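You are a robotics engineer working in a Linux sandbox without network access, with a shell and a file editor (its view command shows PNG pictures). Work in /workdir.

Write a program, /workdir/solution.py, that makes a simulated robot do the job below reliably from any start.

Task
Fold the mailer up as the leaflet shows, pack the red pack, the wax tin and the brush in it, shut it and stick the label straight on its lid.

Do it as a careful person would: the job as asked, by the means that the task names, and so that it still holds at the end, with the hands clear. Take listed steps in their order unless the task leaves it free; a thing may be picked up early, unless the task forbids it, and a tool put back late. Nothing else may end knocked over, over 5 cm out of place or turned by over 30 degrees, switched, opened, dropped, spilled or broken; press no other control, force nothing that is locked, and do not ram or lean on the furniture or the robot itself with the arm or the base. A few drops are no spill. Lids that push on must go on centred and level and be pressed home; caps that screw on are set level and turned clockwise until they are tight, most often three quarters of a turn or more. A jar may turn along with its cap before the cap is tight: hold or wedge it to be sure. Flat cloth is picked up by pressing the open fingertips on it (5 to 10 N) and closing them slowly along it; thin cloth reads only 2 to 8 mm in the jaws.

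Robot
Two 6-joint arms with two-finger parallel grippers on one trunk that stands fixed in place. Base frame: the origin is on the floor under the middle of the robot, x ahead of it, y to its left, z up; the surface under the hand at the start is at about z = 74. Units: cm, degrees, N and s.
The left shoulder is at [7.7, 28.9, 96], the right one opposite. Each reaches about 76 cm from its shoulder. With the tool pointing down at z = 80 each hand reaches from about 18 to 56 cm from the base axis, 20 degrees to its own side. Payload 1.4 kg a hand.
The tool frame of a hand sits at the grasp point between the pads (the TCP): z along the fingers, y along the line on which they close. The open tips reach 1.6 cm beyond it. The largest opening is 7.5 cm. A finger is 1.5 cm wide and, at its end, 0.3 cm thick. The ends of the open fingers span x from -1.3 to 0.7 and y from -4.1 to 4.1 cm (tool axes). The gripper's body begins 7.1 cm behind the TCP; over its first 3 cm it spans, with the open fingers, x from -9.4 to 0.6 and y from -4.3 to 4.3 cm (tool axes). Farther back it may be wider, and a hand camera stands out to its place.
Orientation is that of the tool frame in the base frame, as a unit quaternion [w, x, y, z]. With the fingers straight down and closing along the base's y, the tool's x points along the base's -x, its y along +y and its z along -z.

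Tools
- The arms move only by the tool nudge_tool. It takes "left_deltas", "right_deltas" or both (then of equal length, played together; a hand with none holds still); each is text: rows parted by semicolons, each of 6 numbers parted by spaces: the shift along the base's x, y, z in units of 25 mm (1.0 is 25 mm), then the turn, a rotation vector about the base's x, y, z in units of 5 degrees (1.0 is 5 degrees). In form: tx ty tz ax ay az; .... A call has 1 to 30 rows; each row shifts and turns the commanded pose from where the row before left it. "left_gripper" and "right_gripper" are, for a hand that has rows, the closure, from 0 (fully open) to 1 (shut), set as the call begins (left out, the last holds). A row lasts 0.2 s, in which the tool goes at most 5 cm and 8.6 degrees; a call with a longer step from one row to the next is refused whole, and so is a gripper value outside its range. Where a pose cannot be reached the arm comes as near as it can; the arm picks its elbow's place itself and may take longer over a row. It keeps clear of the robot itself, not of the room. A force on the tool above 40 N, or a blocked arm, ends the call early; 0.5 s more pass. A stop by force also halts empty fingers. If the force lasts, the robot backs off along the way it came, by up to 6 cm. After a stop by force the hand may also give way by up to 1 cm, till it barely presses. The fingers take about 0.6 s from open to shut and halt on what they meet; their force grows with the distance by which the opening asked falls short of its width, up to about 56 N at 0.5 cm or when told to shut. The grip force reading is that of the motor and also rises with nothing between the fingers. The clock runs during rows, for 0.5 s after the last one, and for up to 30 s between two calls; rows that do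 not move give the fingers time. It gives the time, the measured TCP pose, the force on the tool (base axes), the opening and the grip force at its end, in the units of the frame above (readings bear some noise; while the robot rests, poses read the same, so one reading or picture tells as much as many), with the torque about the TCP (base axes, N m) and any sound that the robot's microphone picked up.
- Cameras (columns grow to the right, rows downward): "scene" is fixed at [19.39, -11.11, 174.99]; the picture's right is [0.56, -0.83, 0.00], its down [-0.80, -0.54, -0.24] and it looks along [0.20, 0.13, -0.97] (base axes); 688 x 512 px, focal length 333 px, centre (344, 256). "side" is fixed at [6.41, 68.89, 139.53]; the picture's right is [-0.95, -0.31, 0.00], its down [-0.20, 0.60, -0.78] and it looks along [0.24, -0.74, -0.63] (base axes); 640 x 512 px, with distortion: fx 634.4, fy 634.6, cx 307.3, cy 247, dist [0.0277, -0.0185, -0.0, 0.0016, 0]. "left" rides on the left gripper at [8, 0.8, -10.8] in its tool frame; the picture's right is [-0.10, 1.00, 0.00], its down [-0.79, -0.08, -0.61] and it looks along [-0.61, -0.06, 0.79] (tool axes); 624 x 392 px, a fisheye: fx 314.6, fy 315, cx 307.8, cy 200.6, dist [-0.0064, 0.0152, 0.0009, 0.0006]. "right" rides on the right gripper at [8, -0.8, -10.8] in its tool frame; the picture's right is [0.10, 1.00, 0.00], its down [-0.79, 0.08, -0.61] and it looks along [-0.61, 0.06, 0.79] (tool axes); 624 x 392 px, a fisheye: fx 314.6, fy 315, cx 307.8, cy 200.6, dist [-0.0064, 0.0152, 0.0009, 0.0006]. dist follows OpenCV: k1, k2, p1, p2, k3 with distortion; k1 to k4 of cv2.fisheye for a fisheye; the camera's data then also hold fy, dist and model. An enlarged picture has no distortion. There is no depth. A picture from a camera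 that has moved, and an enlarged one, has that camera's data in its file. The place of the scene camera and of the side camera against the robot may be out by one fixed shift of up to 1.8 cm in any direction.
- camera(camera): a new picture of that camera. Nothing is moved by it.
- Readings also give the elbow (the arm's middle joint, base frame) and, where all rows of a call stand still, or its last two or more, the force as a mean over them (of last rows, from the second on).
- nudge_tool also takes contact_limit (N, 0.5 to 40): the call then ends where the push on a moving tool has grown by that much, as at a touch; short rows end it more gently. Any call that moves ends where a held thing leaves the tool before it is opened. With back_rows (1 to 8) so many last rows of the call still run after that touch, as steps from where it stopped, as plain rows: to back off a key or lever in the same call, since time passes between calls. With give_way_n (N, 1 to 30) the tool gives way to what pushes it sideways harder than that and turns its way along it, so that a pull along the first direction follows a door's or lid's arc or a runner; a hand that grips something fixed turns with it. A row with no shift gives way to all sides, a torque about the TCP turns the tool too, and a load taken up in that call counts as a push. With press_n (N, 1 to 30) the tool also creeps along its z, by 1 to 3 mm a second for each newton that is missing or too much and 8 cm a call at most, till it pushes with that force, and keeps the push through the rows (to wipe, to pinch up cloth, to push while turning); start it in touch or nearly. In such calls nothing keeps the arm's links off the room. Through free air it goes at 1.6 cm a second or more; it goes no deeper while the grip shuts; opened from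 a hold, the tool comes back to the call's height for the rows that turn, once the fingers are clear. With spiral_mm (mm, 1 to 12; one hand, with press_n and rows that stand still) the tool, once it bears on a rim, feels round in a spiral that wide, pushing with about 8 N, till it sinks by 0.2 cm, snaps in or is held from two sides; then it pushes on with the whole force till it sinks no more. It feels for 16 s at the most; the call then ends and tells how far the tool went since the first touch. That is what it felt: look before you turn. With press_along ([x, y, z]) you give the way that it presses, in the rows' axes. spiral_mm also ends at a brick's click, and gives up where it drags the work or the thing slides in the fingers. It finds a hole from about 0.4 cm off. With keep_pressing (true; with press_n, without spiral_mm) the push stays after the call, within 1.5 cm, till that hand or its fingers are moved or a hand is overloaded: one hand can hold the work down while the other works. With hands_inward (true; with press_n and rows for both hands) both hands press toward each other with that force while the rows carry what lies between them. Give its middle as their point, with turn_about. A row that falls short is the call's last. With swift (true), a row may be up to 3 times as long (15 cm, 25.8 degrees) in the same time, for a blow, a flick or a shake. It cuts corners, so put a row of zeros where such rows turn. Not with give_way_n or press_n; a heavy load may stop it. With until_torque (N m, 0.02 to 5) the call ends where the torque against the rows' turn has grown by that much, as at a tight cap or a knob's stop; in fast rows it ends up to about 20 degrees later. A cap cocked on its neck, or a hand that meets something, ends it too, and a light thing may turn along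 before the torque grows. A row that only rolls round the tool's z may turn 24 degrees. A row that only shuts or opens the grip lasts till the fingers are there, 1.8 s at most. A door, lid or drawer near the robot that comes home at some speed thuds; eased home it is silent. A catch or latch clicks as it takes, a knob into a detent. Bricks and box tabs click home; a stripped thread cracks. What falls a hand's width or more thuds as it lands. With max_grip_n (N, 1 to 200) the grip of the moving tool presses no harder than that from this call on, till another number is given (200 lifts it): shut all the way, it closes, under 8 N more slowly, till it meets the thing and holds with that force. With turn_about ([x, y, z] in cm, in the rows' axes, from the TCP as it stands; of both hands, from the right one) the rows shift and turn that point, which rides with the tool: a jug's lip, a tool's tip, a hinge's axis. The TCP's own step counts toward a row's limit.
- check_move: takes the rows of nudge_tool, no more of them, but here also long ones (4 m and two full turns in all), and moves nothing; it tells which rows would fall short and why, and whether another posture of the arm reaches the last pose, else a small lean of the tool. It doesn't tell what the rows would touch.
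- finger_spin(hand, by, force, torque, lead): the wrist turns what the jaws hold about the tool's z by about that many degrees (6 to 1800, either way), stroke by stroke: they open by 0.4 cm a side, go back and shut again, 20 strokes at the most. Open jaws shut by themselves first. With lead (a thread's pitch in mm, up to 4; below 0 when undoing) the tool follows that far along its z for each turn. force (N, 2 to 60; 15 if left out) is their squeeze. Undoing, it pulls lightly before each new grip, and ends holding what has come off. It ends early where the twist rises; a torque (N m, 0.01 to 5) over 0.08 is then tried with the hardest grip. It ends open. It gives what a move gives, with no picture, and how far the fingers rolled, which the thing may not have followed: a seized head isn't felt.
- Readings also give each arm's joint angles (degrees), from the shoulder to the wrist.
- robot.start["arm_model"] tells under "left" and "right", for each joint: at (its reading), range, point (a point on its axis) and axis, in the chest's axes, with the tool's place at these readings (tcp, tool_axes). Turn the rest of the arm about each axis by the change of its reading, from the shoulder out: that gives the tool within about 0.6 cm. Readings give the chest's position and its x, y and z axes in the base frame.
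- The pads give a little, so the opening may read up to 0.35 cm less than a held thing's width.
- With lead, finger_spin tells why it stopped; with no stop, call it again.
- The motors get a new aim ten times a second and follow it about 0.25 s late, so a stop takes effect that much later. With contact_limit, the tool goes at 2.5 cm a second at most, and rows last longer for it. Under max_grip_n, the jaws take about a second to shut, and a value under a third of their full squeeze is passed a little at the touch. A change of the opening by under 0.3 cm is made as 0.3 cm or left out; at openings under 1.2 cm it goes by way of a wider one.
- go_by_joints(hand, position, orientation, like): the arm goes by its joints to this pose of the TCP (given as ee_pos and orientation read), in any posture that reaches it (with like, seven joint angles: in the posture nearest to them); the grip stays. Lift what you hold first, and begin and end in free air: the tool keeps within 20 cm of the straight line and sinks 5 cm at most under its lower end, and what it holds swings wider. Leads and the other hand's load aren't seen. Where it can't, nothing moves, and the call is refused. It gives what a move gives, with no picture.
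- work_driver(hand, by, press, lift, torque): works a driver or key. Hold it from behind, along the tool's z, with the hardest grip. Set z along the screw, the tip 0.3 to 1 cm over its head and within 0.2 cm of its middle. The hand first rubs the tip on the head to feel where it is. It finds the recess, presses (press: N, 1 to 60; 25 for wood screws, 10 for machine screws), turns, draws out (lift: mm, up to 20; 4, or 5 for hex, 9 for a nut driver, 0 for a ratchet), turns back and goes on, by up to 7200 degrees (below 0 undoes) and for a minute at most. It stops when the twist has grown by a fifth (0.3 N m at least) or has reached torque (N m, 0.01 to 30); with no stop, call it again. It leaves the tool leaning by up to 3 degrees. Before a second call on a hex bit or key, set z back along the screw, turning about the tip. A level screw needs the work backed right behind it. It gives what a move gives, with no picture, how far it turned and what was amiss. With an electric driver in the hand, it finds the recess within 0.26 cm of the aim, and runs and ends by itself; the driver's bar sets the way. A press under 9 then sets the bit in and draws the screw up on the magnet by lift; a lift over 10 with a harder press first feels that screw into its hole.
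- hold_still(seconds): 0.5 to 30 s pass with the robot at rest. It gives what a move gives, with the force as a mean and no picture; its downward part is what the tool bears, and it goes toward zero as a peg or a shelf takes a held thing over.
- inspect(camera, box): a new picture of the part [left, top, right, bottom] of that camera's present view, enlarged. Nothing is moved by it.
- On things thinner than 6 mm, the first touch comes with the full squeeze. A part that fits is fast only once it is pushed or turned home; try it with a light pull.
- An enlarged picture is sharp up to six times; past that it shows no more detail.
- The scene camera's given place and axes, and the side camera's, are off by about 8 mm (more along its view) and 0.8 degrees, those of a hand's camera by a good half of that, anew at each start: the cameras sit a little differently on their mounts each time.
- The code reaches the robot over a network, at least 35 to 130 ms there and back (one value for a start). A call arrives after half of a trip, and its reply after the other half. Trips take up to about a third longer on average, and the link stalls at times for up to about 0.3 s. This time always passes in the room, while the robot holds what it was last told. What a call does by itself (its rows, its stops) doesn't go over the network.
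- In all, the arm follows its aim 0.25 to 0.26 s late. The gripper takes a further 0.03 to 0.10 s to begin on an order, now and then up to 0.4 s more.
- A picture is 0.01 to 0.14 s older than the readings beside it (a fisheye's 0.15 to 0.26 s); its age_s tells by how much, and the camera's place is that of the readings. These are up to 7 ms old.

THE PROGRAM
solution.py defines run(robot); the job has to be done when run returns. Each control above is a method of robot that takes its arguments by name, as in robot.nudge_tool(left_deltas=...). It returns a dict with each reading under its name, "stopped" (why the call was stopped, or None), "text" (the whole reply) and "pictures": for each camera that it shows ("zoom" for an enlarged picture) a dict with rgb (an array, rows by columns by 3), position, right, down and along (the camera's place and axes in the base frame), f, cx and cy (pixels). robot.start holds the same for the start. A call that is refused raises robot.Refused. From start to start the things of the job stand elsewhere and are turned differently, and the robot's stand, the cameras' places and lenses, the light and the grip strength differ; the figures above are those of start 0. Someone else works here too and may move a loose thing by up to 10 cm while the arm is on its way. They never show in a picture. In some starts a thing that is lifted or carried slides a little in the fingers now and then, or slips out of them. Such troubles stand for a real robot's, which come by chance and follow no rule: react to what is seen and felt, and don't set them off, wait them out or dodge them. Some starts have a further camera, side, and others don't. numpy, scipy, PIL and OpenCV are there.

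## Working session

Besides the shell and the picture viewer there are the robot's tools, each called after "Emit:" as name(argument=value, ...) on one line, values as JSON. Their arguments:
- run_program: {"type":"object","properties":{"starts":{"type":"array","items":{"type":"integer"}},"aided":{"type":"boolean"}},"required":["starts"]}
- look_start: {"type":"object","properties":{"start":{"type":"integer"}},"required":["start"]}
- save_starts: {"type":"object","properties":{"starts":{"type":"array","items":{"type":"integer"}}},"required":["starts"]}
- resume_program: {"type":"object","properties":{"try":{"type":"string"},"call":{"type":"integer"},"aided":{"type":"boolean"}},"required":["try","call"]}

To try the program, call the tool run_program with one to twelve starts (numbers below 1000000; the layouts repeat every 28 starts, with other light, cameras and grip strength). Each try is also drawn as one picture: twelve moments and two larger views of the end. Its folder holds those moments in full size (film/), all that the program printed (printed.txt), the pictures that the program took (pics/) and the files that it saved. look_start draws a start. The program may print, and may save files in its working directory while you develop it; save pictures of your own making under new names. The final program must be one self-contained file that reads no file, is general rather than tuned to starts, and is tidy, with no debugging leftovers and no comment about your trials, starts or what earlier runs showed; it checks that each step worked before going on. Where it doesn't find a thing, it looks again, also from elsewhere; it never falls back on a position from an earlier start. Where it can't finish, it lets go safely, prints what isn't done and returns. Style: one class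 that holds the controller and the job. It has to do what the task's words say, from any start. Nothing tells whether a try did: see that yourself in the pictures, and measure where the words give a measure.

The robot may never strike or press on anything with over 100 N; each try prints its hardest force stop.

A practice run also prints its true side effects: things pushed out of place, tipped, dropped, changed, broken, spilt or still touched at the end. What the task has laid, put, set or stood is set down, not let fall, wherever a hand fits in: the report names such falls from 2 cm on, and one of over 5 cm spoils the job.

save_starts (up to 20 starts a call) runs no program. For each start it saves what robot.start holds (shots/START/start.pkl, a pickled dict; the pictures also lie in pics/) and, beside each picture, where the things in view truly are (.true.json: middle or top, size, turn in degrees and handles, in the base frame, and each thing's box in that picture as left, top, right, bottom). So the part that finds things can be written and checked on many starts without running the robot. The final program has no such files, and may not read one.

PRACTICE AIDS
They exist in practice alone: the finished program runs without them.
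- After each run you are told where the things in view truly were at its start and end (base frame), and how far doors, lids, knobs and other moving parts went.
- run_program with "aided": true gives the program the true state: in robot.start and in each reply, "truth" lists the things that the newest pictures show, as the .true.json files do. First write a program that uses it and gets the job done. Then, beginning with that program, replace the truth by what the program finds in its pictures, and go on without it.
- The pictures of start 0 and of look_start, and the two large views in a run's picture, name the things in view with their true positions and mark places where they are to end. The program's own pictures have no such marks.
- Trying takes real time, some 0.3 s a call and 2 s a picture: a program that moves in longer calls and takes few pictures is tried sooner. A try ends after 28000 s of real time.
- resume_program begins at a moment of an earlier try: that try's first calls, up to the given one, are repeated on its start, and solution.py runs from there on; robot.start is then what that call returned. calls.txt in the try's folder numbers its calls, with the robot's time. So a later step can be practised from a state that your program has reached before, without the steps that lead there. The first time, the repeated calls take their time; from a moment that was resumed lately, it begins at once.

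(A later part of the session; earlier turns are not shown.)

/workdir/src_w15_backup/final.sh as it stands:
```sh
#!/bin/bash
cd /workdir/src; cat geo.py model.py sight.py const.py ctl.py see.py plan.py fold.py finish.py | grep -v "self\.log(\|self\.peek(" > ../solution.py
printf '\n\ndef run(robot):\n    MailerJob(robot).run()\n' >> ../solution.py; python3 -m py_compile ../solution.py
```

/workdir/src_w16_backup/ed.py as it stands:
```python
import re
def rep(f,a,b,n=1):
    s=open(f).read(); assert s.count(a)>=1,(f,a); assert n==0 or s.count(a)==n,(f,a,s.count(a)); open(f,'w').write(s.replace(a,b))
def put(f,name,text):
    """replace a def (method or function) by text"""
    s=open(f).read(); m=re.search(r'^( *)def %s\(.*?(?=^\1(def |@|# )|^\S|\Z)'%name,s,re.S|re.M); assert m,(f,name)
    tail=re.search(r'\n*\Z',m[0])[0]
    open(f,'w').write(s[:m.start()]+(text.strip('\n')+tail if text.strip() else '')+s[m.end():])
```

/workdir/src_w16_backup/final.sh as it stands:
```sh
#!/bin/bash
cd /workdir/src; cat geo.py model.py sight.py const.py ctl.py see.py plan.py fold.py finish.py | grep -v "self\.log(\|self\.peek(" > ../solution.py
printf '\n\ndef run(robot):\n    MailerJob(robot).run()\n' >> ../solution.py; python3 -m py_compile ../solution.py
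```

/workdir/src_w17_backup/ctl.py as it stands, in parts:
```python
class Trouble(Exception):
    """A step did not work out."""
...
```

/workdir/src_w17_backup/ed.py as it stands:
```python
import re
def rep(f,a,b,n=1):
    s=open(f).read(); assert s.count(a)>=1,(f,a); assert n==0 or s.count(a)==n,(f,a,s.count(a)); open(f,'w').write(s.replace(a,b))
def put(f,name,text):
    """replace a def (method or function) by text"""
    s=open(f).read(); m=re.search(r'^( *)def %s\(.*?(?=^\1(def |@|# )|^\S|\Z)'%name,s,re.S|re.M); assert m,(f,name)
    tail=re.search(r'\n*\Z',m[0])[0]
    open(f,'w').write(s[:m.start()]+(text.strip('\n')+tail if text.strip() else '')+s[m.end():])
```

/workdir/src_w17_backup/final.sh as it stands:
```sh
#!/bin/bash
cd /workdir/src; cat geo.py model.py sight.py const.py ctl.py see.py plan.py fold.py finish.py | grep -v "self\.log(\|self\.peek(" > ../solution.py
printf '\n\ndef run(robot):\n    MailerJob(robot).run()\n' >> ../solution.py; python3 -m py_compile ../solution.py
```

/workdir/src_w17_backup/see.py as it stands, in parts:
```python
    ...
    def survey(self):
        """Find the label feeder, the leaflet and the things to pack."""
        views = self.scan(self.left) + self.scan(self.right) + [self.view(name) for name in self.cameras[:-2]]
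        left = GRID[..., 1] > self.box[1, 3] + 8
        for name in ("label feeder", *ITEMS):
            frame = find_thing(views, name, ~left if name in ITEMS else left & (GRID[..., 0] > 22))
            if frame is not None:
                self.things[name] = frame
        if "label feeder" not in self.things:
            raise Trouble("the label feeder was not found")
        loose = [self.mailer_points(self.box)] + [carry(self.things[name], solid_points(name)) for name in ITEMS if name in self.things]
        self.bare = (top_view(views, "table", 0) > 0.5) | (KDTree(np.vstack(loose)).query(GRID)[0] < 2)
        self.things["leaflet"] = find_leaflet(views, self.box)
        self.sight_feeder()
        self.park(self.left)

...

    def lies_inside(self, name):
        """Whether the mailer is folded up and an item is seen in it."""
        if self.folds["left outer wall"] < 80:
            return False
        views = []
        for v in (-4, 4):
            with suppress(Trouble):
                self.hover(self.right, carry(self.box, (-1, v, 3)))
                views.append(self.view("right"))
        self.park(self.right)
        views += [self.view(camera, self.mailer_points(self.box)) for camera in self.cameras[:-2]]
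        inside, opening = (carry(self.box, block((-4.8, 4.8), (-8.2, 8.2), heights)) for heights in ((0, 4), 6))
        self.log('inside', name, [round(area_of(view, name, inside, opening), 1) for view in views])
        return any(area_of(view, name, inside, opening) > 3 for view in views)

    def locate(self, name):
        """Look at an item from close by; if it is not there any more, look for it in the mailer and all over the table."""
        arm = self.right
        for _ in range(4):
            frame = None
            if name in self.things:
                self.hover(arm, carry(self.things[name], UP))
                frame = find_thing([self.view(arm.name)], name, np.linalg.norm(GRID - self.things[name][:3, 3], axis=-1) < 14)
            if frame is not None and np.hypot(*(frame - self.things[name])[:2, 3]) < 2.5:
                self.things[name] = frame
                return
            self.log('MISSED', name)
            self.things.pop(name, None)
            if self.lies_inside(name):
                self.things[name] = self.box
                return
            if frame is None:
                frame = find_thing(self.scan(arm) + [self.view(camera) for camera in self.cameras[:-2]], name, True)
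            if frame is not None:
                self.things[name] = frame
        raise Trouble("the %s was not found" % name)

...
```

View /workdir/tmp/a.png

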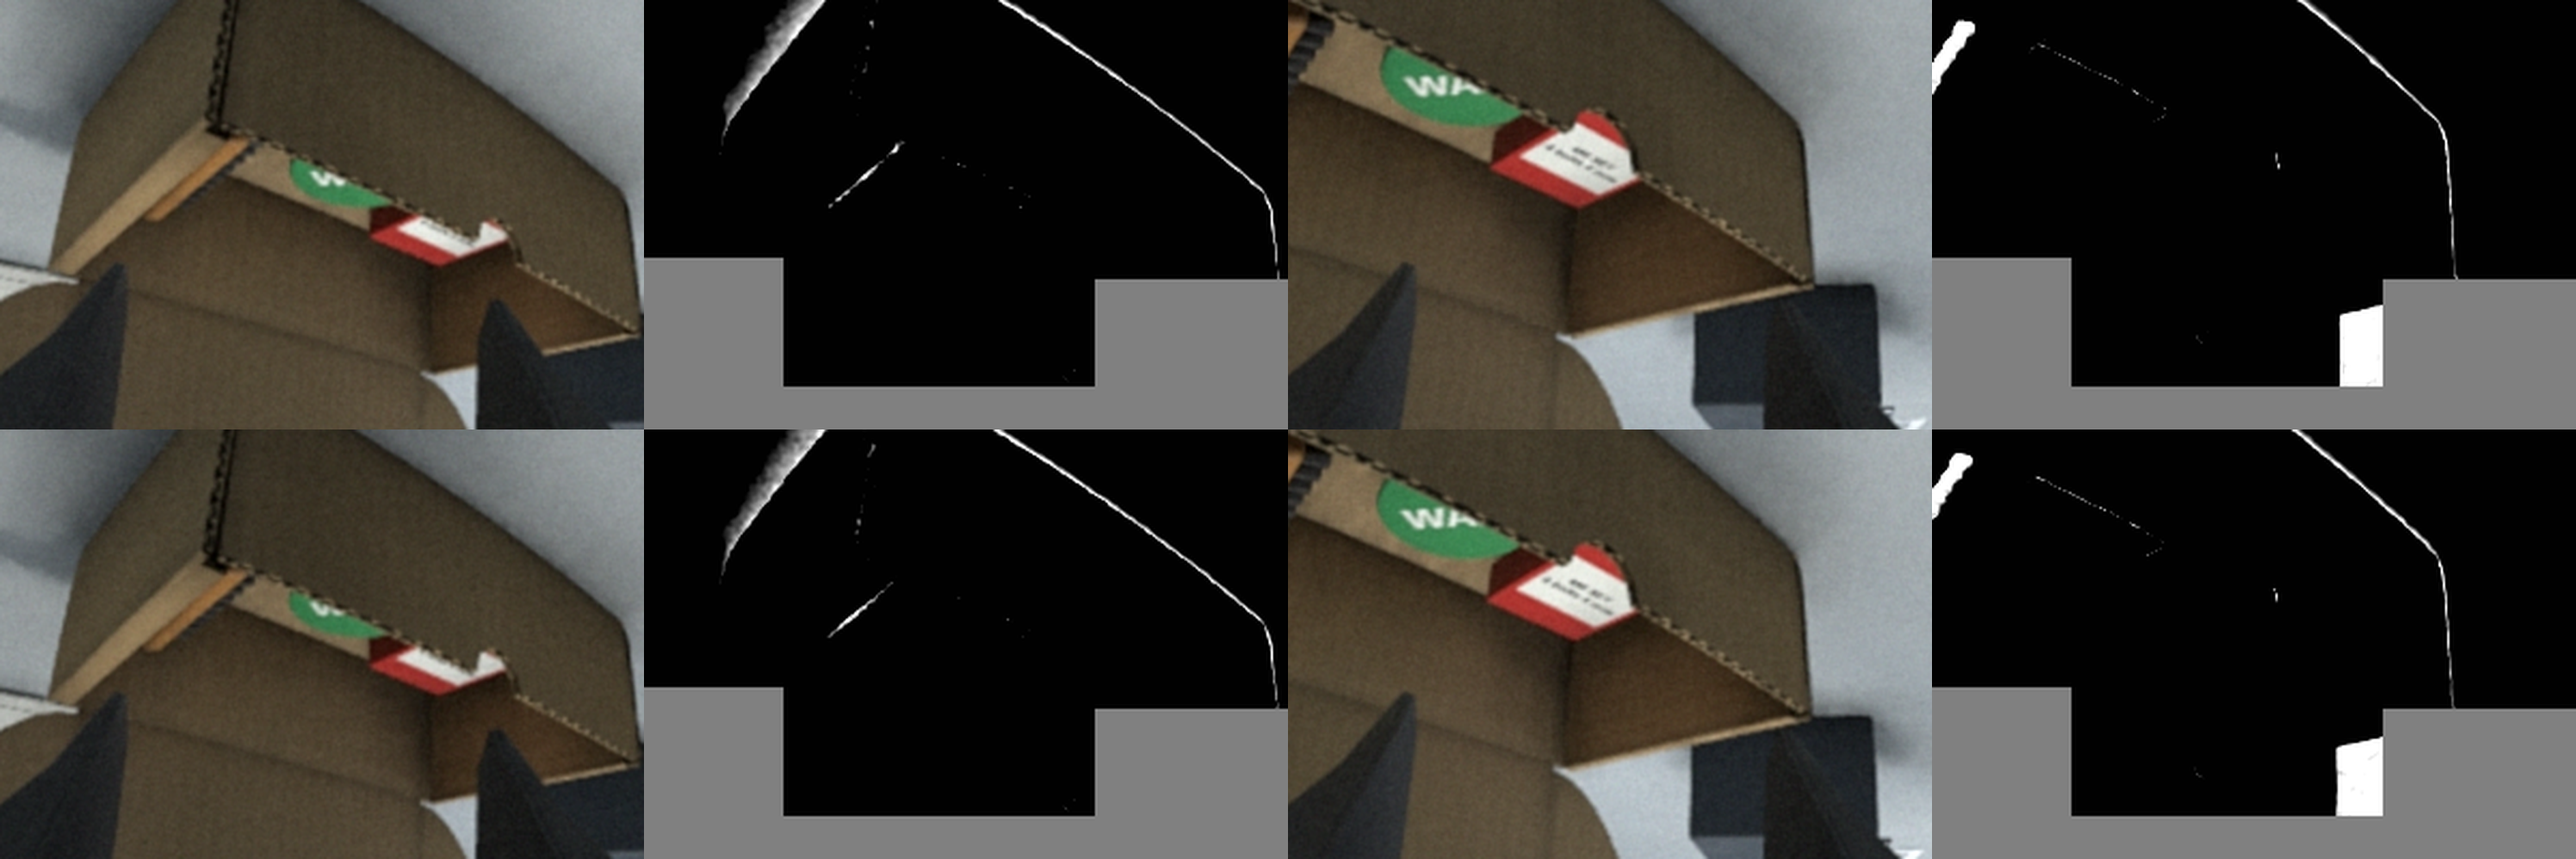

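```bash
cd /workdir/src && cat > p_.py <<'EOF'
from ed import *
rep('see.py','''    def lies_inside(self, name):
        """Whether the mailer is folded up and an item is seen in it."""''','''    def lies_inside(self, name, least):
        """Whether the mailer is folded up and at least so many square centimetres of an item are seen in it."""''')
rep('see.py','''inside, opening) > 3 for view in views)''','''inside, opening) > least for view in views)''')
rep('see.py','''        arm = self.right
        for _ in range(4):
            frame = None''','''        arm, least = self.right, 3
        for _ in range(4):
            frame = None''')
rep('see.py','''            if self.lies_inside(name):''','''            if self.lies_inside(name, least):''')
rep('see.py','''            if frame is not None:
                self.things[name] = frame
        raise Trouble("the %s was not found" % name)''','''            if frame is None:
                least = 1.2
            else:
                self.things[name] = frame
        raise Trouble("the %s was not found" % name)''')
EOF
python3 p_.py; grep -n "lies_inside" *.py | grep -v "^t\|^p_"; cat finish.py
```

```text
e2.py:6:    s.lies_inside("red pack"); s.lies_inside("wax tin"); s.shut(); s.park(L); s.park(R)
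see.py:150:    def lies_inside(self, name, least):
see.py:178:            if self.lies_inside(name, least):

    # Shutting and labelling

    def hold_tuck(self, arm):
        """Take the tuck flap, and hold the lid upright and the mailer down."""
        def spot(u, z):
            return self.at((u, arm.side * 4.5, z), lean(arm, 90, 35))

        u = carry(panel_frame("tuck flap", self.folds), (26.5, 0, 0))[0]
        self.travel(arm, spot(u, 25), 5, max_grip_n=200, within=0.25)
        self.go(arm, spot(u, 19.8))
        self.go(arm, spot(5.65, 19.8), grip=2)
        self.jaws(arm, 0)
        self.held(arm, 0.1, 0.7)
        self.go(arm, spot(5.65, 19.6), 3, 7)
        self.folds.update({"lid": 0, "tuck flap": 0})

    def wing_spot(self, arm, u, v):
        return self.at((u, arm.side * v, 11.8), lean(arm, 90, 60 - 6 * arm.side), (-0.5, -arm.side * 2.7, 1.55))

    def pinch_wing(self, arm):
        """Wrap a wing of the upright lid around with one finger, and pinch it to the lid."""
        self.travel(arm, self.wing_spot(arm, 8.5, 12), 5.4, max_grip_n=200, within=0.3)
        self.go(arm, [self.wing_spot(arm, *point) for point in ((4.5, 12), (2.1, 11.3), (1.5, 9), (2, 7.2), (2.9, 6.3))], 5)
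        self.jaws(arm, 0, 40)
        self.held(arm, 0.38, 1.3)
        self.folds[arm.name + " lid wing"] = 170

    def leave_wing(self, arm):
        self.jaws(arm, 5.4)
        self.go(arm, [self.wing_spot(arm, 2.5, 8.5), self.wing_spot(arm, 2.5, 12)], 8)
        self.folds[arm.name + " lid wing"] = 92

    def crease_tuck(self, arm):
        grasp = inverse(self.box) @ self.aimed(arm)

        def spot(tilt):
            return self.box @ about(vec(5.65, 0, 17.1), (0, -tilt, 0)) @ grasp

        top = self.reach_of(arm, spot, range(20, 66, 3))
        self.go(arm, [spot(tilt) for tilt in np.linspace(0, top, 8)], 6)
        self.peek('bent %d' % top)
        self.go(arm, [spot(tilt) for tilt in np.linspace(top, top / 2, 4)], 8)
        self.let_go(arm, 3, 5)

    def tuck_in(self):
        """The right hand leads the lid down by its edge; the left bends the flap under, so that it enters behind the front wall."""
        arm, other = self.left, self.right
        grasp, places = inverse(self.box) @ self.aimed(other), np.linspace(place_of(self.box), self.make_room("tuck"), 9)

        def hold(lid, place=places[-1]):
            return on_table(*place) @ about(vec(5.65, 0, LID), (0, -lid, 0)) @ grasp

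        def flap(lower, tuck):
            frame = self.box @ panel_frame("tuck flap", {"back wall": 90, "lid": self.folds["lid"] + self.folds["back wall"] - 90 + lower, "tuck flap": tuck})
            rotation = self.box[:3, :3] @ lean(arm, 90, 36, -tuck / 12)
            return tip_at(carry(frame, (26, 1.5, 0)), rotation, vec(0.3, -3.5, 1.55)), frame[:3, :3] @ vec(0.3, 0, 2 + tuck / 40)

        def bend(*lowered):
            self.go(other, hold(52), 5, 3)
            self.folds["lid"] = 50
            self.look("lid", "tuck flap")
            self.travel(arm, flap(0, self.folds["tuck flap"] - 25)[0], 7, max_grip_n=200, within=0.25)
            for lower, tuck in [*product([0], np.linspace(self.folds["tuck flap"] + 10, 112, 5)), *product(lowered, [112])]:
                spot, push = flap(lower, tuck)
                self.move({arm.name: spot, other.name: hold(52 + 1.15 * lower)}, 3, {arm.name: push, other.name: -push * (1, 1, 0.5)}, rest=1)
                if tuck > 111: self.peek('l%d %s' % (lower, (self.where(arm) - spot)[:3, 3].round(1)))
            self.move({arm.name: self.at((-0.5, 1.5, 14.5 - lower / 6), lean(arm, 90, 36), (0.3, 3.5, 1.55)), other.name: self.aimed(other)}, 4)
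            self.folds.update({"lid": self.folds["lid"] + lower, "tuck flap": 60 + 2 * lower})
            self.travel(arm, self.at((-5, 16, 15), lean(arm, 90, 30)))

        self.stand_by(arm)
        self.go(other, [hold(*stage) for stage in zip(np.linspace(0, 52, 9), places)], 5, 3)
        for lowered in [()] + [(6, 12, 18)] * 4:
            self.held(other, 0.38, 1.3)
            try:
                bend(*lowered)
                self.look("tuck flap")
            except Trouble:
                self.stand_by(arm)
                continue
            if lowered and self.folds["tuck flap"] > 82 and self.folds["base"] < 5:
                break
        else:
            raise Trouble("the tuck flap does not go in")
        self.folds["lid"] = 66
        self.touch_lid(5)
        self.let_go(other, 1.8, 7)
        self.folds["right lid wing"] = 100
        self.go(arm, self.lid_spot(0), 4, 8)
        self.folds.update({"lid": 90, "tuck flap": 88})
        self.rise(arm, 1.5)

    def lid_spot(self, height):
        return self.at((-2.5, 2, LID + 0.15 + height), lean(self.left, 90, 36), (0.3, 0, 1.55))

    def touch_lid(self, force):
        height = 8.15 * np.tan(np.radians(90 - max(self.folds["lid"], 55)))
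        self.travel(self.left, self.lid_spot(height + 1.5), 0, max_grip_n=200)
        self.go(self.left, self.lid_spot(height), 3, force)

    def press_lid(self):
        """Press the lid home; the fingertips feel whether it is down, the cameras see whether it springs up again."""
        self.touch_lid(3)
        self.go(self.left, self.lid_spot(0), 4, 14)
        gap = carry(inverse(self.box) @ self.where(self.left), (0.3, 0, 1.55))[2] - LID
        self.log('gap', gap)
        self.rise(self.left, 4)
        self.overlook("lid")
        if gap > 0.8 or self.folds["lid"] < 66:
            raise Trouble("the lid is not shut")
        self.folds["lid"] = 90
        self.look()

    def shut(self):
        def left_wing():
            self.hold_tuck(self.right)
            self.pinch_wing(self.left)
            self.leave_wing(self.left)
            self.let_go(self.right, 4, up=6)
            self.stand_by(self.left)
            self.stand_by(self.right)

        def right_wing():
            self.overlook("lid", "tuck flap")
            self.hold_tuck(self.left)
            self.pinch_wing(self.right)
            self.go(self.right, self.aimed(self.right), press=4)

        self.overlook("lid", "tuck flap")
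        self.insist("left lid wing", 62, left_wing, 4, "lid", "tuck flap", "left lid wing")
        self.folds["left lid wing"] = 96
        self.retry(right_wing, 4)
        self.crease_tuck(self.left)
        self.look("tuck flap")
        self.tuck_in()
        self.retry(self.press_lid)

    def reaches(self, arm, tool, width, across=np.inf, spare=0.5):
        """Whether an arm gets to a pose with room to spare, and with its links no farther than `across` on the other arm's side."""
        gap = min(clearance(arm.side, tool, width, CHEST), hand_corners(arm.side, tool, width)[:, 2].min() - TABLE)
        angles = self.postures(arm, tool, 0.05) if gap > spare else None
        return angles is not None and angles[2] < 149 and (-arm.side * arm_balls(arm, angles)[:, 1]).max() < across

    def hook_spots(self, angles, width, *points):
        """Poses that put the lower fingertip at points along and above the label on its feeder."""
        seat, tip = self.things["label feeder"] @ LABEL_SEAT, TIP - (0, angles[2] * width / 2, 0)
        return [seat @ tip_at((u, 0, z), label_hold(*angles), tip) for u, z in points]

    def plan_label(self):
        """The handiest way to take the label and lay it on the lid: the hand, its two orientations and the mailer's place."""
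        feeder = carry(self.things["label feeder"], solid_points("label feeder"))
        places, lid = [place_of(self.box)] + [vec(42, -5, yaw) for yaw in (0, -14, -24, -34, -44)], block(range(-6, 7), range(-10, 11), LID)

        @lru_cache(None)
        def takes(name, spare, *angles):
            arm, wide = self.arms[name], LABEL_DIPS[angles[0]]
            tools = self.hook_spots(angles, wide, (-5.1, -1.4), (-3.7, -1.4)) + self.hook_spots(angles, 0, (-3.1, 0.2), (-1, 5))
            return all(clearance(arm.side, tool, width, feeder, 2) > 0.2 and self.reaches(arm, tool, width, spare=spare)
                       for tool, width in zip(tools, (wide, wide, 0, 0)))

        @lru_cache(None)
        def lays(name, index, *angles):
            arm, tools = self.arms[name], [tip_at((u, 0, LID + z), label_hold(*angles)) for u, z in ((-2.8, 0.9), (-6, 2.5), (0, 7))]
            boxes = [on_table(*places[index] + (0, 0, yaw)) for yaw in ((5, -5) if index else (0,))]
            return (clearance(arm.side, tools[0], 1.4, lid, 2) > 0.3
                    and all(self.reaches(arm, box @ tool, 1.4, 11) for box in boxes for tool in tools))

        options = product((("left", 1), ("left", -1), ("right", -1)), np.arange(-60, 61, 7.5), LABEL_DIPS, (40, 54, 68, 76), range(len(places)))
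        costs = {(name, flip, skew, take, lay, index): (skew / 20 + self.arms[name].side / 2) ** 2 + ((take - 45) / 14) ** 2 + lay / 14 + 2 * np.sqrt(index)
                 for (name, flip), skew, take, lay, index in options}
        for spare, (name, flip, skew, take, lay, index) in product((0.5, 0, -0.6), sorted(costs, key=costs.get)):
            if takes(name, spare, take, skew, flip) and lays(name, index, lay, skew, flip):
                self.log('label plan', name, flip, skew, take, lay, places[index])
                return self.arms[name], (take, skew, flip), (lay, skew, flip), places[index]
        raise Trouble("the label cannot be reached")

    def take_label(self, arm, angles):
        """Lift the label's free end with one finger, close the other on it and peel it off."""
        seat, spots, wide = self.things["label feeder"] @ LABEL_SEAT, partial(self.hook_spots, angles), LABEL_DIPS[angles[0]]
        for depth in (1.4, 1.8, 1.1):
            self.travel(arm, *spots(wide, (-5.3, 1.5)), wide, max_grip_n=200, within=0.2)
            self.go(arm, spots(wide, (-5.1, -depth)), 4, within=0.2)
            self.peek('under')
            self.go(arm, spots(wide, (-3.7, -depth), (-3.1, 0.2)), 2, rest=0)
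            for width in np.linspace(wide, 0, int(wide) + 1)[1:]:
                self.go(arm, spots(width, (-3.1, 0.2)), 1, grip=width, rest=1)
            self.jaws(arm, 0)
            self.peek('pinched')
            self.go(arm, spots(0, (-2.6, 2), (-1, 5)), 3, rest=0)
            with suppress(Trouble):
                self.go(arm, spots(0, (0, 7.5)), 3, rest=0)
                self.go(arm, spots(0, (1, 10)), 3)
            self.peek('peeled')
            view = self.view(arm.name)
            if covered(evidence(view, "label"), solid_mask(view, carry(seat, block((-1, 4), (-2.5, 2.5), 0)))) <= 0:
                return
        raise Trouble("the label does not come off the feeder")

    def dab_spot(self, arm, u, height):
        return self.at((u, 0, LID + height), turn((0, 15, 0)) @ lean(arm, 80, 30), (0.3, 0, 1.55))

    def sight_label(self, arm):
        """With this hand's camera over the lid, find the label's place on it, or None."""
        lens, frame, obstacles, options = vec(8, 0, -10.8), self.box @ pose(LID * UP), self.obstacles(arm), []
        for aside, angles in product((0, 4, 8, 14), block((50, 75, 100, 125), (-25, -15, -5, 5), (0, 15, -15))):
            goal = self.at((0, arm.side * aside, LID + 19), lean(arm, *angles), lens)
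            options.append((np.arccos(unit(carry(inverse(goal), frame[:3, 3]) - lens) @ vec(-0.3, 0, 0.95)) + aside / 30, goal))
        for _, goal in sorted(options, key=lambda option: option[0]):
            angles = self.postures(arm, goal, 0.1)
            if angles is not None and room(arm, angles, 1, obstacles) > 1.3:
                self.travel(arm, goal, 0, max_grip_n=200)
                break
        seen = find_label([self.view(name, self.mailer_points(self.box)) for name in (*self.cameras[:-2], arm.name)], frame)
        return None if seen is None else place_of(inverse(frame) @ seen)

    def fetch_label(self):
        """Set the mailer right for the label and peel that off; gives the hand and its orientation over the lid."""
        self.sight_feeder()
        for _ in range(4):
            arm, take, lay, place = self.plan_label()
            if np.allclose(place, place_of(self.box)):
                break
            self.slide(place)
        self.park(self.right)
        if arm is self.right:
            self.travel(self.left, pose((16, 62, 102), lean(self.left, -60, 5)))
        self.take_label(arm, take)
        return arm, lay

    def lay_label(self, arm, dip, skew, flip):
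        """Set the label straight over the lid and lay it down, far end first; the other hand holds that end while this one lets go."""
        other, shift = self.other(arm), vec(0.25, 0, 0)
        arc = [vec(4.25, 0) + 7.3 * cos_sin(180 - angle) for angle in np.linspace(dip, 6, 5)]

        def spot(u, z):
            return self.at(shift + (u, 0, LID + z), label_hold(dip, skew, flip))

        self.travel(arm, spot(*arc[0] + (0, 5)), extra=2)
        for step in (partial(self.stand_by, other), self.look):
            with suppress(Trouble):
                step()
        for _ in range(3):
            self.go(arm, spot(*arc[0] + (0, 2.4)), 4, within=0.15)
            frame = self.box @ pose(shift + (4.25, 0, LID + 2.4), turn((0, dip, 0))) @ pose((-4.25, 0, 0))
            views = [self.view(name, self.mailer_points(self.box)) for name in self.cameras[:-2]]
            seen = find_label([view for view in views if unit((view.camera - frame)[:3, 3]) @ frame[:3, 2] > 0.45], frame)
            if seen is None:
                break
            twist = place_of(inverse(frame) @ seen)[2]
            self.log('air', twist, carry(inverse(self.box) @ seen, (4.25, 0, 0)))
            if abs(twist) < 4.5:
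                shift[1] -= np.clip(carry(inverse(self.box) @ seen, (4.25, 0, 0))[1], -2, 2)
                break
            skew -= 0.7 * twist
        with suppress(Trouble):
            self.go(arm, spot(*arc[0] + (0, 2)), 4, within=0.15)
            self.go(arm, [spot(*point) for point in arc], 3)
            self.travel(other, self.dab_spot(other, 3.1, 3), 0, max_grip_n=200, within=0.2)
            self.go(other, self.dab_spot(other, 3.1, 0), 3, 6)
        self.jaws(arm, 1.4)
        with suppress(Trouble):
            self.go(arm, [spot(-4, 1.4), spot(-5.2, 1.8), spot(-6, 2.5)], 2)
            self.go(arm, spot(-8, 3.2), 2)
        self.peek('left it')

    def rub_label(self, arm):
        """Press the label on from end to end; gives its place on the lid, or None."""
        self.rise(arm, 3)
        self.stand_by(arm)
        self.overlook()
        self.travel(arm, self.dab_spot(arm, 2, 2), 0, max_grip_n=200)
        for u in (2, 0.6, -0.8, -2.2, -3.5):
            self.go(arm, self.dab_spot(arm, u, 1.2), rest=0)
            self.go(arm, self.dab_spot(arm, u, 0), 3, 6)
            self.rise(arm, 1)
        return self.sight_label(arm)

    def sight_feeder(self):
        for _ in range(3):
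            known = self.things["label feeder"]
            self.hover(self.left, (known @ LABEL_SEAT)[:3, 3])
            view = self.view("left")
            self.things["label feeder"] = fit_solid([view], "label feeder", place_of(known) + block((0, -5, 5), (0, -5, 5), 0))[0]
            if np.linalg.norm((known - self.things["label feeder"])[:2, 3]) < 2:
                break

    def label(self):
        for _ in range(4):
            arm, angles = self.retry(self.fetch_label)
            self.lay_label(arm, *angles)
            place = self.retry(partial(self.rub_label, self.other(arm)))
            self.log('label', place, self.truth.get('label', {}).get('yaw', 0) - self.truth.get('mailer', {}).get('yaw', 0))
            if place is not None:
                break
        if place is None or np.any(np.abs(place) > (1.5, 6, 6)):
            raise Trouble("the label does not lie straight on the lid")

    def run(self):
        steps = (("measuring the blank", partial(self.retry, self.calibrate)), ("finding the things", partial(self.retry, self.survey)),
                 ("folding the mailer", self.fold_up), ("packing it", self.pack), ("shutting it", self.shut), ("labelling it", self.label))
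        for index, (_, step) in enumerate(steps):
            try:
                step()
                self.log('DONE', _); self.save()
            except (Trouble, ValueError, self.robot.Refused) as trouble:
                print("Stopped: %s. Not done: %s." % (trouble, ", ".join(name for name, _ in steps[index:])))
                self.withdraw()
                break
        for arm in self.arms.values():
            with suppress(Trouble):
                self.park(arm)
```

```bash
cd /workdir/src && sed -i 's/other, shift = self.other(arm), vec(0.25, 0, 0)/other, shift = self.other(arm), vec(0.4, 0, 0)/' finish.py && ./final.sh && cp ../solution.py ../final_v5.py && rm -rf ../src_w18_backup && cp -r ../src ../src_w18_backup && diff ../final_v4.py ../solution.py; python3 -m pyflakes ../solution.py 2>&1 | head; wc ../solution.py
```

```text
560a561,566
> def disc(view, width):
>     """A filter's footprint that is about so many centimetres wide on the table."""
>     pixels = int(width / pixel_size(view, np.r_[view.camera[:2, 3], TABLE])) | 1
>     return cv2.getStructuringElement(cv2.MORPH_ELLIPSE, (pixels, pixels))
> 
> 
571a578,579
>             "wooden rim": lambda: (evidence(view, "wood") > 0) & (evidence(view, "broad card") == 0),
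>             "broad card": lambda: cv2.dilate(cv2.erode(np.uint8((warmth > 0.3) & (view.red > 0.5)), disc(view, 1.8)), disc(view, 3)),
579,580c587
<             lettering = int(4 / pixel_size(view, np.r_[view.camera[:2, 3], TABLE])) | 1
<             likeness = cv2.morphologyEx(likeness, cv2.MORPH_CLOSE, cv2.getStructuringElement(cv2.MORPH_ELLIPSE, (lettering, lettering)))
---
>             likeness = cv2.morphologyEx(likeness, cv2.MORPH_CLOSE, disc(view, 4))
613c620,621
<         return total(place, body, name) + (3 * total(place, label, "label") if name == "label feeder" else 0)
---
>         mark = {"label feeder": (label, "label"), "brush": (body, "wooden rim")}.get(name)
>         return total(place, body, name) + (3 * total(place, *mark) if mark else 0)
619c627
<     share = ((best - 100) / (total(place, body) + 100) - around) / 2
---
>     share = (((best if name == "label feeder" else total(place, body, name)) - 100) / (total(place, body) + 100) - around) / 2
1137,1138c1145,1146
<     def lies_inside(self, name):
<         """Whether the mailer is folded up and an item is seen in it."""
---
>     def lies_inside(self, name, least):
>         """Whether the mailer is folded up and at least so many square centimetres of an item are seen in it."""
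1149c1157
<         return any(area_of(view, name, inside, opening) > 3 for view in views)
---
>         return any(area_of(view, name, inside, opening) > least for view in views)
1153c1161
<         arm = self.right
---
>         arm, least = self.right, 3
1163c1171
<             if self.lies_inside(name):
---
>             if self.lies_inside(name, least):
1168c1176,1178
<             if frame is not None:
---
>             if frame is None:
>                 least = 1.2
>             else:
1247c1257
<         for shift, skew in product((0, 1.7, -1.7), (0, 18, -18)) if pitches is PITCHES else [(0, 0)]:
---
>         for bend, shift, skew in product((149, 156), (0, 1.7, -1.7), (0, 18, -18)) if pitches is PITCHES else [(149, 0, 0)]:
1256c1266
<                 if angles is not None and room(arm, angles, width, obstacles[obstacles[:, 0] > 16]) > 0:
---
>                 if angles is not None and angles[2] < bend and room(arm, angles, width, obstacles[obstacles[:, 0] > 16]) > 0:
1265c1275,1276
<         return self.folds["left outer wall"] > 80 and np.all(np.abs(inverse(self.box) @ self.things[name])[:2, 3] < (5, 8.5))
---
>         return (name in self.things and self.folds["left outer wall"] > 80
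>                 and np.all(np.abs(inverse(self.box) @ self.things[name])[:2, 3] < (5, 8.5)))
1268c1279,1282
<         """Lower a held item from a height; just above the floor it may shift `aside` to nudge its neighbour over."""
---
>         """Lower a held item, and tell whether it got down; just above the floor it may shift `aside` to nudge its neighbour over."""
>         def gap():
>             return (self.where(arm) - tool)[2, 3]
> 
1272c1286,1290
<         self.go(arm, [pose(0.7 * UP) @ tool, pose(shift + 0.7 * UP) @ tool, pose(shift + 0.1 * UP) @ tool], 3)
---
>         if gap() < 3.2:
>             self.go(arm, [pose(0.7 * UP) @ tool, pose(shift + 0.7 * UP) @ tool, pose(shift + 0.1 * UP) @ tool], 3)
>         if gap() > 1.3:
>             self.relax(arm)
>         return gap() < 3.2
1286c1304,1305
<             self.locate(name)
---
>             if not self.packed(name):
>                 self.locate(name)
1311c1330,1332
<                 self.set_down(arm, target @ grasp, *((height, aside) if direct else ()))
---
>                 if not self.set_down(arm, target @ grasp, *((height, aside) if direct else ())):
>                     self.rise(arm, 4)
>                     raise Trouble("the %s came to rest on something" % name)
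2031c2052
<         other, shift = self.other(arm), vec(0.25, 0, 0)
---
>         other, shift = self.other(arm), vec(0.4, 0, 0)
python3.13: No module named pyflakes
  2131  13158 110446 ../solution.py
```

Emit:
run_program(starts=[277,281,257,258,259,261,262,263,264,265,267,268])

```text
start 277: the program ran to its end; ended at 1972 s after 1136 calls; force stops 0; side effects: none; picture: runs/159_start277/film.png
truly, at the start (base frame, cm): mailer middle [27.3, 3.5, 74.1], turned -103.0 degrees; red pack middle [27.8, -27.4, 74.8], turned 45.0 degrees; mailer inside top [27.6, 3.4, 74.3], turned -103.0 degrees; wax tin middle [50.4, -20.5, 74.8], turned 153.0 degrees; brush middle [34.1, -39.7, 74.9], turned -15.0 degrees; label middle [40.8, 32.8, 81.5], turned -113.0 degrees; mailer left outer wall middle [30.2, 16.2, 74.1], turned to -0.0 degrees (shut 90.0, open 0.0); mailer left back ear middle [38.4, 13.2, 74.1], turned to 0.0 degrees (shut 90.0, open 0.0); mailer back wall middle [35.8, 1.5, 74.1], turned to -0.0 degrees (shut 90.0, open 0.0); mailer left wall top middle [31.0, 19.6, 74.1], turned to 0.0 degrees (shut 90.0, open 0.0); mailer left front ear middle [21.5, 17.1, 74.1], turned to -0.0 degrees (shut 90.0, open 0.0); mailer left inner wall middle [31.8, 22.9, 74.1], turned to 0.0 degrees (shut 90.0, open 0.0); mailer front wall middle [18.7, 5.5, 74.1], turned to 0.0 degrees (shut 90.0, open 0.0); mailer right lid wing middle [41.8, -11.2, 74.1], turned to 0.0 degrees (shut 90.0, open 0.0); mailer right back ear middle [33.0, -10.2, 74.1], turned to 0.0 degrees (shut 90.0, open 0.0); mailer left lid wing middle [46.8, 10.3, 74.1], turned to 0.0 degrees (shut 90.0, open 0.0)
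truly, at the end (base frame, cm): mailer middle [42.7, -5.4, 74.1], turned -101.0 degrees; red pack middle [44.3, -0.5, 75.1], turned 80.0 degrees; mailer inside top [43.1, -5.5, 74.3], turned -101.0 degrees; wax tin middle [43.3, -5.2, 75.1], turned 131.0 degrees; brush middle [42.4, -10.4, 75.2], turned -100.0 degrees; label middle [43.0, -5.5, 80.4], turned -101.0 degrees; label feeder middle [44.5, 31.3, 77.7], turned -113.0 degrees; mailer right wall top middle [40.9, -14.8, 80.5], turned to 87.6 degrees (shut 90.0, open 0.0); mailer right outer wall middle [40.8, -15.1, 77.3], turned to 89.6 degrees (shut 90.0, open 0.0); mailer right front ear middle [37.8, -14.2, 77.2], turned to 89.9 degrees (shut 90.0, open 0.0); mailer right inner wall middle [41.0, -14.4, 77.4], turned to 91.7 degrees (shut 90.0, open 0.0); mailer right back ear middle [43.9, -15.4, 77.1], turned to 89.5 degrees (shut 90.0, open 0.0); mailer right lid wing middle [41.2, -13.5, 78.0], turned to 103.2 degrees (shut 90.0, open 0.0); mailer lid middle [42.7, -5.5, 80.2], turned to 91.2 degrees (shut 90.0, open 0.0); mailer front wall middle [37.1, -4.4, 77.3], turned to 89.2 degrees (shut 90.0, open 0.0); mailer tuck flap middle [37.4, -4.4, 77.2], turned to 88.4 degrees (shut 90.0, open 0.0)
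truly, parts that move: mailer left outer wall turns from 90 (shut) to 0 (open) degrees: -0 at the start, -0 to 90.4 on the way, 89.6 at the end; mailer left back ear turns from 90 (shut) to 0 (open) degrees: 0 at the start, 0 to 170.9 on the way, 89.6 at the end; mailer back wall turns from 90 (shut) to 0 (open) degrees: -0 at the start, -0.1 to 91.2 on the way, 91.2 at the end; mailer left wall top turns from 90 (shut) to 0 (open) degrees: 0 at the start, 0 to 99.5 on the way, 87.7 at the end; mailer left front ear turns from 90 (shut) to 0 (open) degrees: -0 at the start, -26.4 to 172 on the way, 89.9 at the end; mailer left inner wall turns from 90 (shut) to 0 (open) degrees: 0 at the start, -0.1 to 110.4 on the way, 91.7 at the end; mailer front wall turns from 90 (shut) to 0 (open) degrees: 0 at the start, 0 to 146 on the way, 89.2 at the end; mailer right lid wing turns from 90 (shut) to 0 (open) degrees: 0 at the start, -1.9 to 172 on the way, 103.2 at the end

start 281: the program ran to its end; ended at 1956 s after 1082 calls; force stops 0; side effects: none; picture: runs/159_start281/film.png
truly, at the start (base frame, cm): mailer middle [26.6, -4.7, 74.1], turned -121.0 degrees; red pack middle [24.3, -34.8, 74.8], turned -85.0 degrees; mailer inside top [27.0, -4.9, 74.3], turned -121.0 degrees; wax tin middle [34.0, -39.0, 74.8], turned -96.0 degrees; brush middle [49.6, -31.2, 74.9], turned 109.0 degrees; label middle [43.6, 18.7, 81.5], turned -90.0 degrees; mailer right lid wing middle [36.0, -23.1, 74.1], turned to 0.0 degrees (shut 90.0, open 0.0); mailer right back ear middle [27.9, -19.4, 74.1], turned to 0.0 degrees (shut 90.0, open 0.0); mailer front wall middle [19.1, -0.2, 74.1], turned to 0.0 degrees (shut 90.0, open 0.0); mailer left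 outer wall middle [33.3, 6.5, 74.1], turned to -0.0 degrees (shut 90.0, open 0.0); mailer left front ear middle [25.3, 10.1, 74.1], turned to -0.0 degrees (shut 90.0, open 0.0); mailer left wall top middle [35.1, 9.5, 74.1], turned to 0.0 degrees (shut 90.0, open 0.0); mailer back wall middle [34.2, -9.2, 74.1], turned to -0.0 degrees (shut 90.0, open 0.0); mailer left back ear middle [40.2, 1.2, 74.1], turned to 0.0 degrees (shut 90.0, open 0.0); mailer right inner wall middle [16.4, -21.7, 74.1], turned to 0.0 degrees (shut 90.0, open 0.0); mailer right wall top middle [18.2, -18.8, 74.1], turned to 0.0 degrees (shut 90.0, open 0.0)
truly, at the end (base frame, cm): mailer middle [41.0, -4.1, 74.1], turned -89.0 degrees; red pack middle [41.1, 1.2, 75.1], turned -87.0 degrees; mailer inside top [41.4, -4.1, 74.3], turned -89.0 degrees; wax tin middle [41.1, -3.7, 75.1], turned -14.0 degrees; brush middle [40.9, -9.1, 75.2], turned 91.0 degrees; label middle [40.9, -3.8, 80.4], turned -90.0 degrees; mailer right wall top middle [41.1, -13.7, 80.5], turned to 87.0 degrees (shut 90.0, open 0.0); mailer right front ear middle [37.9, -13.7, 77.2], turned to 89.5 degrees (shut 90.0, open 0.0); label feeder middle [47.7, 18.7, 77.7], turned -90.0 degrees; mailer right outer wall middle [41.1, -14.0, 77.3], turned to 89.6 degrees (shut 90.0, open 0.0); mailer right inner wall middle [41.1, -13.3, 77.4], turned to 92.4 degrees (shut 90.0, open 0.0); mailer right lid wing middle [41.1, -12.3, 78.0], turned to 103.2 degrees (shut 90.0, open 0.0); mailer right back ear middle [44.1, -13.6, 77.1], turned to 89.5 degrees (shut 90.0, open 0.0); mailer left wall top middle [40.9, 5.4, 80.5], turned to 83.0 degrees (shut 90.0, open 0.0); mailer lid middle [41.0, -4.1, 80.2], turned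 to 91.2 degrees (shut 90.0, open 0.0); mailer front wall middle [35.3, -4.2, 77.3], turned to 89.2 degrees (shut 90.0, open 0.0)
truly, parts that move: mailer right lid wing turns from 90 (shut) to 0 (open) degrees: 0 at the start, -0.3 to 172 on the way, 103.2 at the end; mailer right back ear turns from 90 (shut) to 0 (open) degrees: 0 at the start, 0 to 170.4 on the way, 89.5 at the end; mailer front wall turns from 90 (shut) to 0 (open) degrees: 0 at the start, 0 to 148.3 on the way, 89.2 at the end; mailer left outer wall turns from 90 (shut) to 0 (open) degrees: -0 at the start, -0 to 90.4 on the way, 89.6 at the end; mailer left front ear turns from 90 (shut) to 0 (open) degrees: -0 at the start, -33.1 to 172 on the way, 89.5 at the end; mailer left wall top turns from 90 (shut) to 0 (open) degrees: 0 at the start, 0 to 99.4 on the way, 83 at the end; mailer back wall turns from 90 (shut) to 0 (open) degrees: -0 at the start, -0 to 91.2 on the way, 91.2 at the end; mailer left back ear turns from 90 (shut) to 0 (open) degrees: 0 at the start, 0 to 166.4 on the way, 89.5 at the end

start 257: the program ran to its end; ended at 1516 s after 870 calls; force stops 0; side effects: none; picture: runs/159_start257/film.png
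truly, at the start (base frame, cm): mailer middle [29.3, 11.1, 74.1], turned -94.0 degrees; red pack middle [28.3, -23.1, 74.8], turned 91.0 degrees; mailer inside top [29.7, 11.1, 74.3], turned -94.0 degrees; wax tin middle [39.1, -20.2, 74.8], turned -173.0 degrees; brush middle [51.8, -11.4, 74.9], turned 115.0 degrees; label middle [34.2, 45.1, 81.5], turned -87.0 degrees; mailer left outer wall middle [30.1, 24.1, 74.1], turned to -0.0 degrees (shut 90.0, open 0.0); mailer front wall middle [20.5, 11.7, 74.1], turned to 0.0 degrees (shut 90.0, open 0.0); mailer left front ear middle [21.4, 23.6, 74.1], turned to -0.0 degrees (shut 90.0, open 0.0); mailer back wall middle [38.1, 10.6, 74.1], turned to -0.0 degrees (shut 90.0, open 0.0); mailer left wall top middle [30.4, 27.6, 74.1], turned to 0.0 degrees (shut 90.0, open 0.0); mailer left back ear middle [38.7, 22.5, 74.1], turned to 0.0 degrees (shut 90.0, open 0.0); mailer left inner wall middle [30.6, 31.0, 74.1], turned to 0.0 degrees (shut 90.0, open 0.0); mailer right outer wall middle [28.5, -1.9, 74.1], turned to -0.0 degrees (shut 90.0, open 0.0); mailer lid middle [46.7, 10.0, 74.1], turned to -0.0 degrees (shut 90.0, open 0.0); mailer left lid wing middle [47.5, 21.0, 74.1], turned to 0.0 degrees (shut 90.0, open 0.0)
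truly, at the end (base frame, cm): mailer middle [43.6, -5.6, 74.1], turned -108.0 degrees; red pack middle [46.2, -1.0, 75.1], turned 71.0 degrees; mailer inside top [43.9, -5.8, 74.3], turned -108.0 degrees; wax tin middle [44.8, -5.7, 75.1], turned 119.0 degrees; brush middle [42.1, -10.2, 75.2], turned 70.0 degrees; label middle [43.7, -5.2, 80.4], turned -108.0 degrees; label feeder middle [38.2, 45.4, 77.7], turned -87.0 degrees; mailer right wall top middle [40.6, -14.7, 80.4], turned to 92.8 degrees (shut 90.0, open 0.0); mailer right outer wall middle [40.5, -15.0, 77.3], turned to 89.6 degrees (shut 90.0, open 0.0); mailer right front ear middle [37.6, -13.7, 77.2], turned to 89.5 degrees (shut 90.0, open 0.0); mailer right back ear middle [43.5, -15.6, 77.1], turned to 89.5 degrees (shut 90.0, open 0.0); mailer right inner wall middle [40.7, -14.3, 77.3], turned to 86.5 degrees (shut 90.0, open 0.0); mailer right lid wing middle [41.1, -13.4, 78.0], turned to 103.2 degrees (shut 90.0, open 0.0); mailer lid middle [43.6, -5.7, 80.2], turned to 91.2 degrees (shut 90.0, open 0.0); mailer left front ear middle [43.5, 4.4, 77.2], turned to 89.5 degrees (shut 90.0, open 0.0); mailer back wall middle [48.9, -7.4, 77.3], turned to 91.2 degrees (shut 90.0, open 0.0)
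truly, parts that move: mailer left outer wall turns from 90 (shut) to 0 (open) degrees: -0 at the start, -0 to 90.5 on the way, 89.6 at the end; mailer front wall turns from 90 (shut) to 0 (open) degrees: 0 at the start, 0 to 146.9 on the way, 89.2 at the end; mailer left front ear turns from 90 (shut) to 0 (open) degrees: -0 at the start, -27.9 to 172 on the way, 89.5 at the end; mailer back wall turns from 90 (shut) to 0 (open) degrees: -0 at the start, -0 to 91.2 on the way, 91.2 at the end; mailer left wall top turns from 90 (shut) to 0 (open) degrees: 0 at the start, 0 to 99.4 on the way, 86.9 at the end; mailer left back ear turns from 90 (shut) to 0 (open) degrees: 0 at the start, 0 to 171.4 on the way, 89.5 at the end; mailer left inner wall turns from 90 (shut) to 0 (open) degrees: 0 at the start, 0 to 105.8 on the way, 92.4 at the end; mailer right outer wall turns from 90 (shut) to 0 (open) degrees: -0 at the start, -0 to 90.5 on the way, 89.6 at the end

start 258: the program ran to its end; ended at 1480 s after 839 calls; force stops 1, the hardest at 43 N; side effects: none; picture: runs/159_start258/film.png
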